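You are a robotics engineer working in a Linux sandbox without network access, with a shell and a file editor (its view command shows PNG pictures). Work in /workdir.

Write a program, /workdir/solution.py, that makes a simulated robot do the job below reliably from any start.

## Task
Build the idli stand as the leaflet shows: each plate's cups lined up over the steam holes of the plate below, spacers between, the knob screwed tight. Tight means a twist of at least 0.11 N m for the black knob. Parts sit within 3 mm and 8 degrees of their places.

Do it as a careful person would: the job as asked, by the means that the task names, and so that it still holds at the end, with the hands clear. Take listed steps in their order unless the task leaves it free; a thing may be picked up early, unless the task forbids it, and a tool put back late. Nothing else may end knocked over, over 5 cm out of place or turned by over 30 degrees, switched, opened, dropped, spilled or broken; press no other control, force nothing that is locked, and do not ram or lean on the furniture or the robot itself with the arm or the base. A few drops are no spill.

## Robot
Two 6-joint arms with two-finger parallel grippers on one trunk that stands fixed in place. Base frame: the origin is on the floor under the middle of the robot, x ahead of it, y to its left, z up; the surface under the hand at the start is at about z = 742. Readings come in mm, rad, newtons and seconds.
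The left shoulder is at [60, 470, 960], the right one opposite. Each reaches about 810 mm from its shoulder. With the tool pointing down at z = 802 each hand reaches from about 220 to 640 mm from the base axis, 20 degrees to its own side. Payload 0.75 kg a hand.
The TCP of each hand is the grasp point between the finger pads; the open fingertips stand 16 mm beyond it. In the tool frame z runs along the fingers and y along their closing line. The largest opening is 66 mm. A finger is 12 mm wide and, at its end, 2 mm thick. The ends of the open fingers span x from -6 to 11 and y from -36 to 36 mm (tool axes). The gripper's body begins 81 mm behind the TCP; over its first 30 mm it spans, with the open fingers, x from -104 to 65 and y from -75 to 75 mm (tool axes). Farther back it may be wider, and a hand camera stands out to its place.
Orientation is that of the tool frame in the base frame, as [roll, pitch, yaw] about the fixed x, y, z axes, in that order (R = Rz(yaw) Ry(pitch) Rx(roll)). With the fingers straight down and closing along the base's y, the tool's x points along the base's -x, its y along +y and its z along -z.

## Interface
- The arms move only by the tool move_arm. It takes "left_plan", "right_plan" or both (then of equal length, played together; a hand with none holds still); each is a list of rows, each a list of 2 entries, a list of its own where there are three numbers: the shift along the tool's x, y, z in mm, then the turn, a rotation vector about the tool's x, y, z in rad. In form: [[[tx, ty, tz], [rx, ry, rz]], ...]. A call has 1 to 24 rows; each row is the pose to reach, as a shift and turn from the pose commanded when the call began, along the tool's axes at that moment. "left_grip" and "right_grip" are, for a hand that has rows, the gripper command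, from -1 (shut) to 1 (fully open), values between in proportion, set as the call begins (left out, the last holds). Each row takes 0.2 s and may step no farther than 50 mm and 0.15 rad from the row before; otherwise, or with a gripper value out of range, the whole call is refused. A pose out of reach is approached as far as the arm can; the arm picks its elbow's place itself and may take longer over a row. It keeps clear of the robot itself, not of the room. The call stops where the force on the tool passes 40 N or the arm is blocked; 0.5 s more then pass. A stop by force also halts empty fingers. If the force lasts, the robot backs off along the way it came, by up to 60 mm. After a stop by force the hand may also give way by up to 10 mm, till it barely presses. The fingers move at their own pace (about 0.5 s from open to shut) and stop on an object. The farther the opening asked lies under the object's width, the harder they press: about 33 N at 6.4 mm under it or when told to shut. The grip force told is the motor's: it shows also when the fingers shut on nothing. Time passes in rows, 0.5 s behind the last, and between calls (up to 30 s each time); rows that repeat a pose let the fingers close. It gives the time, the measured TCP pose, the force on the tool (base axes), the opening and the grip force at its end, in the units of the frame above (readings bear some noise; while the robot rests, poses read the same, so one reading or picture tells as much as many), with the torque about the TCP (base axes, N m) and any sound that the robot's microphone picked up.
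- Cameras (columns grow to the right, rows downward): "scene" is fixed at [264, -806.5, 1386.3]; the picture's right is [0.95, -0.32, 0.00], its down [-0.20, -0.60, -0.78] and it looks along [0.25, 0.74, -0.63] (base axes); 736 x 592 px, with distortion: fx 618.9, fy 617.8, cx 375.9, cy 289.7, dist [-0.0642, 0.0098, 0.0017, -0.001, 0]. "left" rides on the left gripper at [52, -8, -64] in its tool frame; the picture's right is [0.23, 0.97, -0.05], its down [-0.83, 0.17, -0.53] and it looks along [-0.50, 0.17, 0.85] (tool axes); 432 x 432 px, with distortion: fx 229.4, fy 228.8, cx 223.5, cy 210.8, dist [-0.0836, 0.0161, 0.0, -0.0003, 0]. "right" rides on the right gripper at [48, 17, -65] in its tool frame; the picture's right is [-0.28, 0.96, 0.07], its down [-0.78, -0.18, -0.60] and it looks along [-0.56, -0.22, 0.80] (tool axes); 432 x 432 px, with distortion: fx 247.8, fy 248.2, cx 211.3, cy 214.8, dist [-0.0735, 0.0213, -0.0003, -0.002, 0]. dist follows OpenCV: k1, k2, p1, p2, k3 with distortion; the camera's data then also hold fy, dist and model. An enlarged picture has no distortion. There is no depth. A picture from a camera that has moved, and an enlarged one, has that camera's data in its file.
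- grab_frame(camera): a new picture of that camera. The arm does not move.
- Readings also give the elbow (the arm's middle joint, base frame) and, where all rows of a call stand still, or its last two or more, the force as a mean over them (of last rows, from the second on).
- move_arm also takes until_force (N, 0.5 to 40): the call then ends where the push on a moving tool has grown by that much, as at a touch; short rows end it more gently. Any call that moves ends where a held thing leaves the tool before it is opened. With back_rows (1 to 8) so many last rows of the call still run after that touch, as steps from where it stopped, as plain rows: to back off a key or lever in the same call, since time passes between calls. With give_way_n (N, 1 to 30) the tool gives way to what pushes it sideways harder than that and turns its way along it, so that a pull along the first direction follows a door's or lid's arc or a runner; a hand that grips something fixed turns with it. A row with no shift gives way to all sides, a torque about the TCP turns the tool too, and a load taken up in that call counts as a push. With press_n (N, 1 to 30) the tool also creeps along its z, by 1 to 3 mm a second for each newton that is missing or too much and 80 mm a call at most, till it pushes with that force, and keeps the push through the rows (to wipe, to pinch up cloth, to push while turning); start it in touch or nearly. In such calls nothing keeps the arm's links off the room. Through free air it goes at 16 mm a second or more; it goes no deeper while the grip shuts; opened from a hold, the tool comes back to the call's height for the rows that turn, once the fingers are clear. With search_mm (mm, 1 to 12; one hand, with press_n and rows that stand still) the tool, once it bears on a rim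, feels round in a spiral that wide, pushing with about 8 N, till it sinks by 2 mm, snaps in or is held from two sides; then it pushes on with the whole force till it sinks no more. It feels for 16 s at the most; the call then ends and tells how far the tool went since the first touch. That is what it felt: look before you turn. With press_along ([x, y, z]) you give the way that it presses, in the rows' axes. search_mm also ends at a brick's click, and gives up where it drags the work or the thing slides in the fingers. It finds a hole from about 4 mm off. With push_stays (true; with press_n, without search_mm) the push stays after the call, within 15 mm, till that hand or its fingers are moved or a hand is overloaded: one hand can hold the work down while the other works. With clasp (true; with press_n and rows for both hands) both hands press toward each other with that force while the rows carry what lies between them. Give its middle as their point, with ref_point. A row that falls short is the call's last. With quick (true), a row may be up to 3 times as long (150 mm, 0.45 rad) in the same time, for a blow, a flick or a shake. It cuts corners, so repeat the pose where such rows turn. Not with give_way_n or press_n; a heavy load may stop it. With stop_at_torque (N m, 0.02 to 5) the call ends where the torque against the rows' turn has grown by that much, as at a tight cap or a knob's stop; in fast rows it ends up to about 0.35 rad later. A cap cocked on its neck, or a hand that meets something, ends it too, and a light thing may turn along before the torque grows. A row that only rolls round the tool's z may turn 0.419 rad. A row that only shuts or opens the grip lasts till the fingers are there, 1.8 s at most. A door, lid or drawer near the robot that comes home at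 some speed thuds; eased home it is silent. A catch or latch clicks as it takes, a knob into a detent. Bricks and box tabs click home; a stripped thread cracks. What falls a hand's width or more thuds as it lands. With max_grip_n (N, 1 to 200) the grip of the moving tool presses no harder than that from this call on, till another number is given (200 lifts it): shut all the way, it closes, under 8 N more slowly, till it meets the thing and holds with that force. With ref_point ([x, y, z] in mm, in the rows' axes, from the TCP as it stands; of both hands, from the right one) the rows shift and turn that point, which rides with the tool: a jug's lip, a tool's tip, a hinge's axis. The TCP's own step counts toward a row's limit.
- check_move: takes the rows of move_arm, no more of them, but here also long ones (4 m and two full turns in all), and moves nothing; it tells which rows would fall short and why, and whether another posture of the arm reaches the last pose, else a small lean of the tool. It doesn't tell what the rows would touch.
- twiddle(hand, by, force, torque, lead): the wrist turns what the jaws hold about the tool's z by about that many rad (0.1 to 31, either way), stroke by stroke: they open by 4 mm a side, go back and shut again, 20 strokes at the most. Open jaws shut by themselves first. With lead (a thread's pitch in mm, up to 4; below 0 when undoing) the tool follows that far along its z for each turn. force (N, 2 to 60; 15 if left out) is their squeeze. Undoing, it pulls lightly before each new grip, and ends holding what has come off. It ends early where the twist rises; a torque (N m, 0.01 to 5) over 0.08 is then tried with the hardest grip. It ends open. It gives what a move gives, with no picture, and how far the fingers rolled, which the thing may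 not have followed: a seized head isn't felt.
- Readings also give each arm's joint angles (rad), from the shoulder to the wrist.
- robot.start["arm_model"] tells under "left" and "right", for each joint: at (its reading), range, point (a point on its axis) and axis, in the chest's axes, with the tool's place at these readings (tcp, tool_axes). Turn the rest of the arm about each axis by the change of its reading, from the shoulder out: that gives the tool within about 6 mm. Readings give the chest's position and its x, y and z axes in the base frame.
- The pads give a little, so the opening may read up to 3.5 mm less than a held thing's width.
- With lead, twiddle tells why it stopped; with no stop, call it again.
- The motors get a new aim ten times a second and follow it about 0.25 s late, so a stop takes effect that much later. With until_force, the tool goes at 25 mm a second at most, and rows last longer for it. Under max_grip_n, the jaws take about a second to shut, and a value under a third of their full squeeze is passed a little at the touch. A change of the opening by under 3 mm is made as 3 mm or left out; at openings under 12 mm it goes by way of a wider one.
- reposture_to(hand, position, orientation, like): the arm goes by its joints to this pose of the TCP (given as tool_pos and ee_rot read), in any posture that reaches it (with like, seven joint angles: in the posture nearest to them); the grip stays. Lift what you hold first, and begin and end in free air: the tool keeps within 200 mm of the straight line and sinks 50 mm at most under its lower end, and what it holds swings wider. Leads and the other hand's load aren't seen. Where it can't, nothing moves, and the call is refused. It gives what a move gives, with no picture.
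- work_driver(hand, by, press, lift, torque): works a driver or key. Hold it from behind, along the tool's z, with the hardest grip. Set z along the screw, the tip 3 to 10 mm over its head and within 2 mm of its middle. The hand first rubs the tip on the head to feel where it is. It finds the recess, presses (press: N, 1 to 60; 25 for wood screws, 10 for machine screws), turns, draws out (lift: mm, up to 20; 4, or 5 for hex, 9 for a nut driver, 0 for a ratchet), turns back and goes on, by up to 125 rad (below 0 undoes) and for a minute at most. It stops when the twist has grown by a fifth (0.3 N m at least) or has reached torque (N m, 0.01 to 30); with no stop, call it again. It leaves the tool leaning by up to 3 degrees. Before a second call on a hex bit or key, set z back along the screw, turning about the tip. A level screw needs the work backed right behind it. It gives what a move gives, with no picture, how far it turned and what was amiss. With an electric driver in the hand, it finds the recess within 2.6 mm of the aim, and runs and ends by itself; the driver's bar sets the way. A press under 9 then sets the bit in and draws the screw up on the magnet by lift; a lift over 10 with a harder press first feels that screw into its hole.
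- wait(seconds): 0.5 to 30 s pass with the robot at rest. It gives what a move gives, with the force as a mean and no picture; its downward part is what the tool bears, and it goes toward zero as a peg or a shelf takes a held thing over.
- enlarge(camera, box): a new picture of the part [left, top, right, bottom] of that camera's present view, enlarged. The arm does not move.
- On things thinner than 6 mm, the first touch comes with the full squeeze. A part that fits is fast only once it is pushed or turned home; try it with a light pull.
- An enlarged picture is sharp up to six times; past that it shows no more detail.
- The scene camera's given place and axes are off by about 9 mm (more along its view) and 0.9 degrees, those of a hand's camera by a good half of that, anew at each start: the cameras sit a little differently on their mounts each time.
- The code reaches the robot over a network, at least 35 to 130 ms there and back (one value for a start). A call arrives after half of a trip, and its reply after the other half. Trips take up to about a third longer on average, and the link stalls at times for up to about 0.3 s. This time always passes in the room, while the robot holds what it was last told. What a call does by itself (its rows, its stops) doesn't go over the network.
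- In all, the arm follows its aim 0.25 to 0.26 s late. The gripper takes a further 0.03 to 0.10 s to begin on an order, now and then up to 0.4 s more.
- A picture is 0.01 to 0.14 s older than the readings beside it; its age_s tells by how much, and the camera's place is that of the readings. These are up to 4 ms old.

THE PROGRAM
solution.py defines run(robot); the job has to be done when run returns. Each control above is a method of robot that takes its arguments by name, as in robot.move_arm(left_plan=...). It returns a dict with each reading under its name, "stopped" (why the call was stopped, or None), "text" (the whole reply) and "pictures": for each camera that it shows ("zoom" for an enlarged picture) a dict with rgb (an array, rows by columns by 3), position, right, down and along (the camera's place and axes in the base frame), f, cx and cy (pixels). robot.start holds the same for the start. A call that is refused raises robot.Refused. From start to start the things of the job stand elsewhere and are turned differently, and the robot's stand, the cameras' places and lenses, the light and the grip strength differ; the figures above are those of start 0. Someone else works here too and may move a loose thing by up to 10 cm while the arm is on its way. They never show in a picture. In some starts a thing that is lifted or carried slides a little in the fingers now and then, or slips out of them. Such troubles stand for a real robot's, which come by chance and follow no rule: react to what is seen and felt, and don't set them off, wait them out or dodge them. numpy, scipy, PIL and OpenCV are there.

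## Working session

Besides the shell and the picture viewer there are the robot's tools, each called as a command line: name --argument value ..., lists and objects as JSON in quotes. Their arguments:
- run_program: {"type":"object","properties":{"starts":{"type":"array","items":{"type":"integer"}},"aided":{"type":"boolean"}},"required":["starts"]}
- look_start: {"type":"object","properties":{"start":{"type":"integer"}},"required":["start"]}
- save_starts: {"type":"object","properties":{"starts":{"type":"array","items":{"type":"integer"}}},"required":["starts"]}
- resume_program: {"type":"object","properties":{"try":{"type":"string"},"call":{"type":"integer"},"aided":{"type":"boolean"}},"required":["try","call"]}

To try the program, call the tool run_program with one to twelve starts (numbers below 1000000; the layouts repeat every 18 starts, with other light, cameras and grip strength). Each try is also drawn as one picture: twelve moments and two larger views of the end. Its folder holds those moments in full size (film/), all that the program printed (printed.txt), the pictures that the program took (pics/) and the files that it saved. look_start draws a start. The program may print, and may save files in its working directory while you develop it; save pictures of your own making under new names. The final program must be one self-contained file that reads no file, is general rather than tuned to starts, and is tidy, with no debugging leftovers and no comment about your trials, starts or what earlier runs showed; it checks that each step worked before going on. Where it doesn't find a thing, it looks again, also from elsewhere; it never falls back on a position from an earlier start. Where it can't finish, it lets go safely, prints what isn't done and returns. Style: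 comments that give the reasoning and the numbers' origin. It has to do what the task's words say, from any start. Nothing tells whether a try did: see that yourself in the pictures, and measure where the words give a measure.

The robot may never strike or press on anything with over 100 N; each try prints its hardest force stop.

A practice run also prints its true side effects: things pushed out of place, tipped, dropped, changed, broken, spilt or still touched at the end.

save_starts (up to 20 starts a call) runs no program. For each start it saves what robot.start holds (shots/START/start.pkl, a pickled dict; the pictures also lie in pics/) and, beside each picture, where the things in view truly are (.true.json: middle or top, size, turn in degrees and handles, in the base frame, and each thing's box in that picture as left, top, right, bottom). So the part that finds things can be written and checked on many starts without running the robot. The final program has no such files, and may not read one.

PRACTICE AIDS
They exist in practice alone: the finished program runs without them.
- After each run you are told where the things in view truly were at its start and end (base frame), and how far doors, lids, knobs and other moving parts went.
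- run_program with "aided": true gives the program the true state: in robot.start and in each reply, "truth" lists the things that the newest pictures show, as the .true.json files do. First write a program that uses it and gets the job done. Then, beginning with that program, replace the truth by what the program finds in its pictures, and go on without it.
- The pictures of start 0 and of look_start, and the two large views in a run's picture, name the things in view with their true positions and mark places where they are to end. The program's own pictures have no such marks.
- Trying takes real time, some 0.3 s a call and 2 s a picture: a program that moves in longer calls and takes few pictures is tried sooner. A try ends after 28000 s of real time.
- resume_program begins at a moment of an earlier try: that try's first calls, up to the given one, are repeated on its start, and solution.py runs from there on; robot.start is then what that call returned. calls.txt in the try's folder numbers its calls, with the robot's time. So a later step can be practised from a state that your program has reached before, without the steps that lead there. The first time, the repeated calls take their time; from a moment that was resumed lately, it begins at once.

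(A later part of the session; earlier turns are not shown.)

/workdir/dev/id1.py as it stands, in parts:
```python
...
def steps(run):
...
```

```bash
cd /workdir && awk '$1>=922 && $1<=936' runs/039_start22/steps.txt | cut -c1-150; echo;  awk '$1>=1183 && $1<=1190' runs/039_start26/steps.txt | cut -c1-150; sed -n 1,60p dev/t11.py
```

```text
923.1 r roll<screw 46 tip [435.1 -81.6 871.1] ax [0.7 0.5] yaw -96.1 lead [0 0 0 0 0 0] F [4.0, 6.9, 4.3] w 26.0 stopped in row 6 (right hand): the to
923.8 r lead_by<balance 1 tip [434.5 -82.  871.9] ax [0.6 0.4] yaw -95.5 lead [  0 -21 -10  -1  -3  11] F [-4.7, -4.8, -10.7] w 26.0  
925.4 r grip<wind_back 4 tip [436.2 -80.5 874.1] ax [1.2 0.8] yaw -95.6 lead [  0 -18  -8   1   4   9] F [1.5, 1.4, -4.8] w 50.0  
926.1 r roll<wind_back 1 tip [436.2 -80.5 874.1] ax [1.2 0.8] yaw -95.6 lead [  0 -18  -8   1   4   9] F [0.6, 0.6, -4.4] w 50.0  
926.9 r trim<settle 1 tip [436.8 -79.5 877.1] ax [1.3 1. ] yaw -95.6 lead [ -3  -3 -13   5   6   6] F [-4.7, -5.6, -2.8] w 50.0  
927.7 r trim<settle 1 tip [436.1 -78.9 877. ] ax [1.1 1.3] yaw -95.6 lead [ -4   3 -15   2  10   6] F [-5.8, -6.2, -2.2] w 50.0  
928.6 r trim<settle 1 tip [436.6 -79.  879.3] ax [0.9 1.2] yaw -95.5 lead [-4  8 -7  0  3  7] F [-9.4, -10.0, -1.2] w 50.0  
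929.5 r trim<settle 1 tip [437.9 -78.8 879. ] ax [1.  1.2] yaw -95.5 lead [-4 11  1  0  1  7] F [-1.7, -0.2, 2.6] w 50.0  
930.2 r trim<settle 1 tip [436.8 -80.5 873. ] ax [0.4 0.7] yaw -95.5 lead [-3 10 -3 -2  5 10] F [-4.4, -4.2, -0.3] w 50.0  
931.0 r roll<tighten 1 tip [435.8 -81.8 871.4] ax [-0.   0.1] yaw -91.2 lead [-3  5  1 -1 -6  6] F [-8.6, -9.1, -0.1] w 50.0  
932.1 r roll<tighten 3 tip [436.4 -82.1 871.2] ax [0.1 0.1] yaw -95.3 lead [-3  4  2  1 -5 13] F [-3.6, -3.7, 1.0] w 50.0  

1183.8 l trim<settle 1 tip [381.   57.7 869.5] ax [ 0.8 -0.9] yaw 165.8 lead [-4  1 -6 -1  8 20] F [-1.8, 0.4, -0.7] w 49.6  
1184.6 l trim<settle 1 tip [380.   56.9 869.5] ax [ 0.8 -0.8] yaw 165.5 lead [-3  3 -2 -2  4 20] F [-1.5, 2.5, -0.4] w 49.6  
1185.4 l trim<settle 1 tip [380.3  56.6 869.5] ax [ 0.8 -0.9] yaw 165.5 lead [-3  5 -1 -3  5 19] F [1.7, -1.3, 2.3] w 49.6  
1186.2 l trim<settle 1 tip [379.8  56.2 869.5] ax [ 0.8 -1. ] yaw 165.5 lead [-3  9 -2 -2  7 19] F [-1.5, 2.7, 1.5] w 49.6  
1187.0 l trim<settle 1 tip [378.7  56.3 868.6] ax [ 0.7 -0.9] yaw 165.5 lead [-2 12 -4 -2  8 21] F [0.7, -1.3, 2.8] w 49.6  
1187.8 l roll<tighten 1 tip [378.1  56.6 867.7] ax [ 0.5 -0.8] yaw 169.8 lead [-2 11 -6  0  7 15] F [-5.7, 7.6, 0.6] w 49.6  
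1189.0 l roll<tighten 3 tip [378.   56.8 867.1] ax [ 0.2 -0.5] yaw 165.4 lead [-2  5  4  0 -3 18] F [-0.1, 0.2, 0.9] w 49.6  
from lib import *
from multiprocessing import Pool
import os
def job(r):
    D=load(r); s=D['scale']; out=[]
    for v in D['views'][:420]:
        if v['tag']=='note_plate' and v['notes']:
            w=vw(v); _,ag,f,_=v['notes'][-1]
            if ag<.5: continue
            e,c=match_holes(w,w.spots(4.8*w.per_mm(f[:3,3])),f,s,2); f=e if c>=7 else f
            S=[f,f@pose(rot([np.pi,0,0]),np.zeros(3))]
            g=lambda a,b:w.agreement(apply(S[0],s*a))-w.agreement(apply(S[1],s*b))
            out.append((r,v['i'],lean(side_up(w,f,s)),unit(w.eye-f[:3,3])[2],g(ring(74,4,40),ring(74,4,40)),g(ring(3.8,10,20),ring(3.8,-3,20)),g(ring(7.6,10,20),ring(7.6,-3,20)),c))
    return out
if __name__=='__main__':
    R=sum(Pool(4).map(job,[os.path.basename(d) for d in sorted(glob.glob('/workdir/runs/03[89]_*')+glob.glob('/workdir/runs/042_*'))]),[])
    print(len(R))
    for x in R:
        if 2*x[4]+x[5]+x[6]<.5: print(x[0],x[1],'%.1f %.2f rim %.2f bore %.2f hub %.2f %d'%x[2:])
```

```bash
cd /workdir && cat > dev/t13.py <<'E'
import glob,re,numpy as np,collections
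ok=[];bad=[]
for f in sorted(glob.glob('/workdir/runs/03[5-9]_*/steps.txt')+glob.glob('/workdir/runs/04[12]_*/steps.txt')):
    prev=None
    for l in open(f):
        m=re.match(r'(\S+) (\w) (\S+) \d+ tip \[(.*?)\] ax \[(.*?)\] yaw (\S+) lead \[(.*?)\].* w \S+(.*)',l)
        if not m or m[3]!='go<travel': continue
        tip=np.array(m[4].split(),float); lead=np.array(m[7].split(),float)
        sh=np.array([60,470 if m[2]=='l' else -470]); r=np.linalg.norm(tip[:2]-sh)
        (bad if not lead.any() else ok).append((tip[0],tip[1],tip[2],round(r),m[2],m[6],m[5],f.split('/')[3],m[1],m[8][:90]))
print('bad'); [print(*b) for b in sorted(bad)]
print('ok'); [print(*b) for b in sorted(ok)[:25]]
print('ok r'); [print(*b) for b in sorted(ok,key=lambda b:b[3])[:10]]
E
python dev/t13.py
```

```text
bad
113.4 -390.1 935.6 96 r 100.0 -0.   0.3 042_start23 871.6   
132.9 459.6 937.5 74 l 90.2 0.3 0.1 041_start22 1659.2   
133.9 -435.9 937.5 81 r 132.1  0.1 -0.  042_start23 526.6   
139.2 421.4 933.7 93 l 94.3 -1.2  0.5 042_start24 1179.2  stopped in row 3 (left hand): the arm was blocked (upper arm on something outside); the c
141.8 474.7 937.5 82 l 65.6  0.2 -0.2 042_start22 1575.4   
143.8 416.6 934.7 99 l 102.0 -0.1 -0.4 042_start24 1992.6  stopped in row 6 (left hand): the arm was blocked (upper arm on something outside); the c
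147.1 384.0 923.7 122 l 48.7 -3.9  2.9 042_start24 2129.4  stopped in row 16 (left hand): the arm was blocked (upper arm on something outside); the 
147.3 403.5 928.8 110 l 58.5 -3.3  2.6 042_start24 1909.4  stopped in row 16 (left hand): the force on the tool passed its limit at 40 N (the readin
148.3 392.5 925.8 117 l 61.9 -3.5  2.7 042_start24 2457.3  stopped in row 14 (left hand): the arm was blocked (upper arm on something outside); the 
148.6 391.8 926.3 118 l 49.5 -3.5  2.2 042_start24 2279.9  stopped in row 13 (left hand): the force on the tool passed its limit at 40 N (the readin
148.7 377.9 923.5 128 l 39.7 -3.4  3.2 042_start24 1098.6  stopped in row 14 (left hand): the arm was blocked (upper arm on something outside); the 
149.4 480.3 929.5 90 l 57.6 -0.8 -0.3 042_start26 2907.9   
150.0 373.0 926.3 132 l 33.7 -3.   2.9 042_start24 1778.1  stopped in row 12 (left hand): the arm was blocked (upper arm on something outside); the 
612.9 476.6 920.4 553 l 11.0   5.9 -34.8 042_start24 1646.9  stopped in row 21 (left hand): the arm was blocked; the commanded pose is now the measure
ok
107.9 -266.4 932.6 209 r 93.8 -0.4 -1.1 042_start23 822.3   
111.2 -302.5 931.7 175 r 75.3 -0.3 -1.  042_start23 863.7   
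111.8 -215.8 931.6 259 r 108.5 -0.1 -0.9 042_start23 806.5   
112.0 -327.7 934.4 152 r 106.1 -0.1 -0.4 042_start23 517.2   
112.6 -266.6 932.5 210 r 109.0 -0.3 -1.  042_start23 474.4   
113.6 -72.3 930.0 401 r 106.0 -0.1 -1.  042_start23 771.6   
114.5 -201.0 931.2 274 r 111.9 -0.1 -0.9 042_start23 457.2   
119.1 100.4 931.1 374 l 66.5 -0.3  0.9 042_start23 491.3   
119.9 284.3 933.1 195 l 80.9 -0.4  0.9 042_start24 2264.5   
120.9 60.9 932.1 414 l 78.8 -0.3  0.9 042_start24 863.3   
121.3 201.6 933.5 275 l 77.6 -0.3  0.9 042_start24 900.0   
121.6 169.8 933.6 306 l 72.6 -0.2  0.8 042_start24 1277.7   
121.9 140.0 932.0 336 l 68.3 -0.3  0.7 042_start24 2246.2   
121.9 235.1 932.6 243 l 84.6 -0.2  0.9 042_start24 591.4   
122.1 -373.8 936.0 115 r 121.3 0.5 0.  042_start23 856.0   
122.1 123.9 932.3 352 l 74.2 -0.2  0.8 042_start24 1066.7   
122.3 114.3 930.5 361 l 63.4 -0.1  0.8 042_start23 838.7   
122.4 -161.1 930.0 315 r 122.6 -0.3 -1.  042_start23 789.9   
122.8 -144.1 929.1 332 r 122.2 -0.4 -1.3 042_start23 422.6   
123.3 78.0 933.0 397 l 78.2 -0.2  1.  042_start28 1631.6   
124.1 214.4 933.3 264 l 68.1 -0.3  0.8 042_start24 1294.5   
124.7 150.7 932.0 326 l 70.1 -0.5  0.6 041_start20 2675.1   
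125.4 248.1 932.7 231 l 80.0 -0.3  1.  041_start20 2967.4   
125.5 134.9 933.7 341 l 77.7 -0.2  0.6 042_start24 1763.9   
125.7 92.1 931.3 384 l 66.3 -0.4  0.9 041_start20 1428.9   
ok r
132.9 465.3 938.0 73 l 84.2 0.3 0.  041_start22 1657.9   
134.1 441.3 929.3 79 l 89.0 0.1 0.1 042_start26 2900.9   
133.9 -435.9 937.5 81 r 132.1  0.1 -0.  042_start23 525.5   
133.1 431.4 935.4 83 l 80.0 -0.   0.2 042_start24 1990.6   
139.8 439.6 929.2 85 l 80.7  0.1 -0.1 042_start26 1943.5   
137.8 424.8 933.6 90 l 88.3 -1.4  1.3 042_start24 1177.6   
126.1 401.6 936.0 95 l 60.3 0.1 0.1 041_start20 3136.0   
135.7 406.0 928.6 99 l 69.1 -0.1  0.2 042_start26 1901.3   
157.5 491.1 928.5 100 l 35.1 -0.5  0.1 042_start26 1951.5   
160.8 454.0 935.8 102 l 15.1 -0.4  0.1 041_start20 3144.1   
```

```bash
cd /workdir && awk '$1>=1630 && $1<=1656' runs/042_start24/steps.txt | cut -c1-250; grep -n "1646\." runs/042_start24/calls.txt | head -3; sed -n 100,152p src/10_geom.py
```

```text
1634.8 r go<travel 21 tip [ 338.  -395.   996.9] ax [ 4.4 29.3] yaw 170.2 lead [ -3  -4 -12   6   4  -3] F [-5.1, 0.6, -2.2] w 66.0  
1638.0 l go<travel 13 tip [569.9 211.2 926.1] ax [ 7.6 -7.3] yaw 48.6 lead [ -5   0 -32   4  15  -5] F [-11.7, 5.7, -1.9] w 66.0  
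1641.3 l go<travel 12 tip [515.5 103.9 928.4] ax [16.1  1.9] yaw 94.2 lead [ -2   0 -23   2   6  -4] F [-11.4, 10.5, -3.3] w 66.0  
1646.9 l go<travel 23 tip [612.9 476.6 920.4] ax [  5.9 -34.8] yaw 11.0 lead [0 0 0 0 0 0] F [13.8, 4.0, 0.6] w 66.0 stopped in row 21 (left hand): the arm was blocked; the commanded pose is now the measured one 
1649.7 l go<travel 11 tip [ 342.6  396.3 1005.6] ax [  6.4 -29. ] yaw 10.5 lead [ 2 15  1 -7 12 11] F [7.5, 2.2, -0.5] w 66.0  
1370:1370 1646.9 s move_arm
    """Unit vectors about `spacing` rad apart, up to `most` rad from the vertical."""
    return [rot_z(yaw) @ rot_y(tilt) @ UP for tilt in np.linspace(0, most, round(most / spacing) + 1)
            for yaw in np.linspace(0, 2 * np.pi, int(2 * np.pi * np.sin(tilt) / spacing) + 1, endpoint=False)]


def pointing_down(yaw, tilt=0.0):
    """Tool axes for fingers that point down and by `tilt` towards the bearing
    `yaw`. The closing line stays level; the camera looks towards `yaw`."""
    return rot_z(yaw) @ rot_y(np.pi - tilt)


class Chain:
    """One arm's kinematics: waist, shoulder, elbow and a spherical wrist.
    Lengths and joint ranges come from the robot's arm model."""

    def __init__(self, start, hand):
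        model = start["arm_model"][hand]
        shoulder, elbow, wrist = np.array(model["point"])[[1, 3, 5]]
        self.shoulder = shoulder + start["chest position"]
        self.upper = length(elbow - shoulder)
        self.fore = length(wrist - elbow)
        self.hand = length(model["tcp"] - wrist)
        # The upper arm is cranked: it leans more than its joint angle says.
        self.crank = np.arccos((elbow - shoulder)[2] / self.upper) - model["at"][1]
        self.ranges = np.array(model["range"])[[0, 1, 3, 4, 5, 6]]

    def forward(self, q):
        waist = rot_z(q[0])
        fore = waist @ rot_y(q[1] + q[2])
        tool = fore @ rot_z(q[3]) @ rot_y(q[4]) @ rot_z(q[5])
        elbow = self.shoulder + self.upper * (waist @ rot_y(q[1] + self.crank))[:, 2]
        return pose(tool, elbow + self.fore * fore[:, 2] + self.hand * tool[:, 2])

    def joints(self, tool, least_bend=0.0):
        """Elbow-up joint angles. Out of reach, the wrist stays short of its
        place, with the elbow bent by `least_bend`."""
        wrist = tool[:3, 3] - self.hand * tool[:3, 2] - self.shoulder
        cosine = (wrist @ wrist - self.upper**2 - self.fore**2) / (2 * self.upper * self.fore)
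        bend = max(np.arccos(np.clip(cosine, -1, 1)), least_bend)
        upper = np.arctan2(length(wrist[:2]), wrist[2]) - np.arctan2(
            self.fore * np.sin(bend), self.upper + self.fore * np.cos(bend))
        waist = bearing(wrist)
        rest = (rot_z(waist) @ rot_y(upper + bend)).T @ tool[:3, :3]
        return np.array([waist, upper - self.crank, bend + self.crank,
                         np.arctan2(rest[1, 2], rest[0, 2]),
                         np.arccos(np.clip(rest[2, 2], -1, 1)),
                         np.arctan2(rest[2, 1], -rest[2, 0])])

    def slack(self, q):
        """How far (rad) the joints are from their ends and from the singular
        postures, a straight elbow and a straight wrist."""
        ends = min((q - self.ranges[:, 0]).min(), (self.ranges[:, 1] - q).min())
        return min(ends - 0.1, q[2] - self.crank - 0.35, q[4] * np.cos(q[3]) - 0.15)
```

View /workdir/runs/042_start24/film.png

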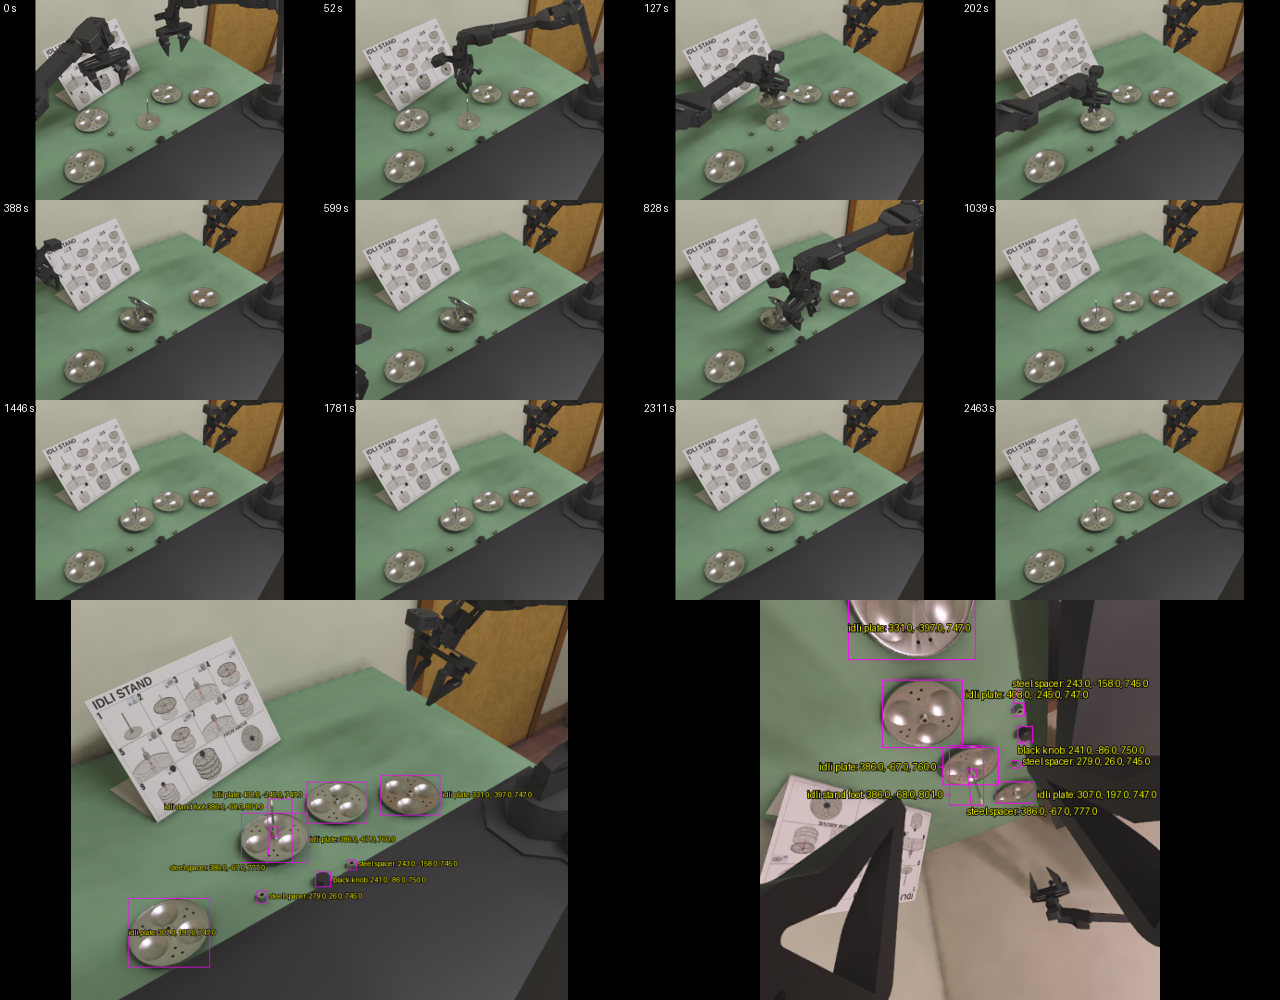

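```bash
cd /workdir && awk '$1+0>=800 && $1+0<=1700' runs/042_start24/printed.txt | grep -vE "lower|track" | cut -c1-140 | head -60; grep -E "Trouble|Not done" runs/042_start24/printed.txt | cut -c1-120
```

```text
810s v481   find_fallen -> spacer 0.26 [ 242. -109.  745.] lean 1.45
810s v481   unexplained -> [216. -28.]
828s v491   find_fallen -> spacer 0.17 [200.  -3. 744.] lean 1.33
828s v491   unexplained -> [214. 154.]
850s v500   find_fallen -> spacer 0.23 [227. 180. 751.] lean 1.03
850s v500   unexplained -> [206.  52.]
868s v509   find_fallen -> spacer 0.22 [211.  28. 743.] lean 1.09
868s v509   unexplained -> [216.  96.]
886s v518   find_fallen -> spacer 0.12 [176.  91. 755.] lean 1.59
886s v518   unexplained -> [206. 190.]
905s v527   find_fallen -> spacer 0.19 [227. 210. 751.] lean 1.06
905s v527   unexplained -> [220. 222.]
924s v536   find_fallen -> spacer 0.28 [243. 238. 739.] lean 1.08
924s v536   unexplained -> None
942s v552 note plate [ 391.8 -100.8  807.2] lean 1.06
942s v552   scan -> foot[389. -73. 737.] plate[ 392. -101.  807.]! kppss
942s v552 move ======= plate[ 392. -101.  807.]!(([ 400. -250.], [ 450. -260.], [ 490. -300.], [ 510. -460.]))
942s v552   to_table -> holds 209 best 0.19 spots 5 right tilt 0.56 turn 1.09 slack 0.51 -> [ 400. -250.  748.] lean 0.00 tilt 0.50 turn -0.
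942s v552 pick right plate[ 392. -101.  807.]! tilt 0.56 turn 1.09 slack 0.51
995s v560 note plate [310.2 195.2 747.8] lean 0.00
1004s v569 note plate [386.5 -70.4 760.5] lean 0.01
1006s v571 note knob [240.8 -87.2 737.5] lean 0.00
1006s v572 note spacer [281.   24.6 737.5] lean 0.00
1006s v573 note spacer [ 242.5 -158.5  737.5] lean 0.00
1020s v577 note plate [ 326.3 -399.9  747.5] lean 0.00
1023s v579 note plate [ 405.8 -248.2  747.8] lean 0.00
1039s v589   unexplained -> [218. -96.]
1050s v596   find_fallen -> spacer 0.19 [ 232. -110.  737.] lean 1.02
1050s v596   unexplained -> [206. 108.]
1072s v602   find_fallen -> spacer 0.19 [213. 114. 743.] lean 1.08
1072s v602   unexplained -> [214. 160.]
1089s v608   find_fallen -> spacer 0.21 [232. 170. 743.] lean 1.61
1089s v608   unexplained -> [216. 326.]
1099s v608 -----
1109s v612 note plate [310.6 194.9 747.8] lean 0.00
1117s v621 note plate [387.2 -70.3 761.2] lean 0.01
1120s v625 note knob [241.2 -87.7 737.5] lean 0.00
1120s v626 note spacer [281.3  24.2 737.5] lean 0.00
1120s v627 note spacer [ 242.9 -159.1  737.5] lean 0.00
1134s v633 note plate [ 326.6 -399.8  747.4] lean 0.00
1136s v635 note plate [ 405.1 -248.7  747.3] lean 0.00
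1152s v645   unexplained -> [218. -94.]
1163s v652   find_fallen -> spacer 0.23 [ 242. -109.  744.] lean 1.38
1163s v652   unexplained -> [218. 418.]
1179s v656 -----
1191s v662 note plate [310.8 195.1 747.8] lean 0.00
1200s v671 note plate [387.4 -70.7 762.3] lean 0.01
1202s v673 note knob [240.9 -87.4 737.5] lean 0.00
1202s v674 note spacer [281.   24.4 737.5] lean 0.00
1202s v675 note spacer [ 242.6 -158.7  737.5] lean 0.00
1216s v679 note plate [ 326.2 -399.9  747.7] lean 0.00
1218s v681 note plate [ 406.2 -248.7  747.3] lean 0.00
1234s v691   unexplained -> [216. -92.]
1245s v698   find_fallen -> spacer 0.24 [ 242. -109.  744.] lean 1.44
1245s v698   unexplained -> [214. 250.]
1266s v704   find_fallen -> spacer 0.29 [242. 240. 742.] lean 1.06
1266s v704   unexplained -> [206. 150.]
1282s v710   find_fallen -> spacer 0.13 [234. 158. 752.] lean 1.02
1282s v710   unexplained -> [208. 188.]
1299s v717   find_fallen -> spacer 0.28 [232. 196. 739.] lean 1.09
Trouble: dropped 74.
Trouble: the stand cannot be made out where it was.
Trouble: the stand cannot be made out where it was.
Trouble: the left arm did not finish a move (stopped in row 14 (left hand): the arm was blocked (upper arm on something 
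Trouble: the left arm did not finish a move (stopped in row 3 (left hand): the arm was blocked (upper arm on something o
Trouble: the left arm did not finish a move (stopped in row 21 (left hand): the arm was blocked; the commanded pose is n
Trouble: the left arm did not finish a move (stopped in row 12 (left hand): the arm was blocked (upper arm on something 
Trouble: the left arm did not finish a move (stopped in row 16 (left hand): the force on the tool passed its limit at 40
Trouble: the left arm did not finish a move (stopped in row 6 (left hand): the arm was blocked (upper arm on something o
Trouble: the left arm did not finish a move (stopped in row 16 (left hand): the arm was blocked (upper arm on something 
Trouble: the left arm did not finish a move (stopped in row 13 (left hand): the force on the tool passed its limit at 40
Trouble: the left arm did not finish a move (stopped in row 14 (left hand): the arm was blocked (upper arm on something 
Not done: still to go on the rod: plate, spacer, plate, spacer, plate, spacer, plate, knob; the knob is not tight.
```

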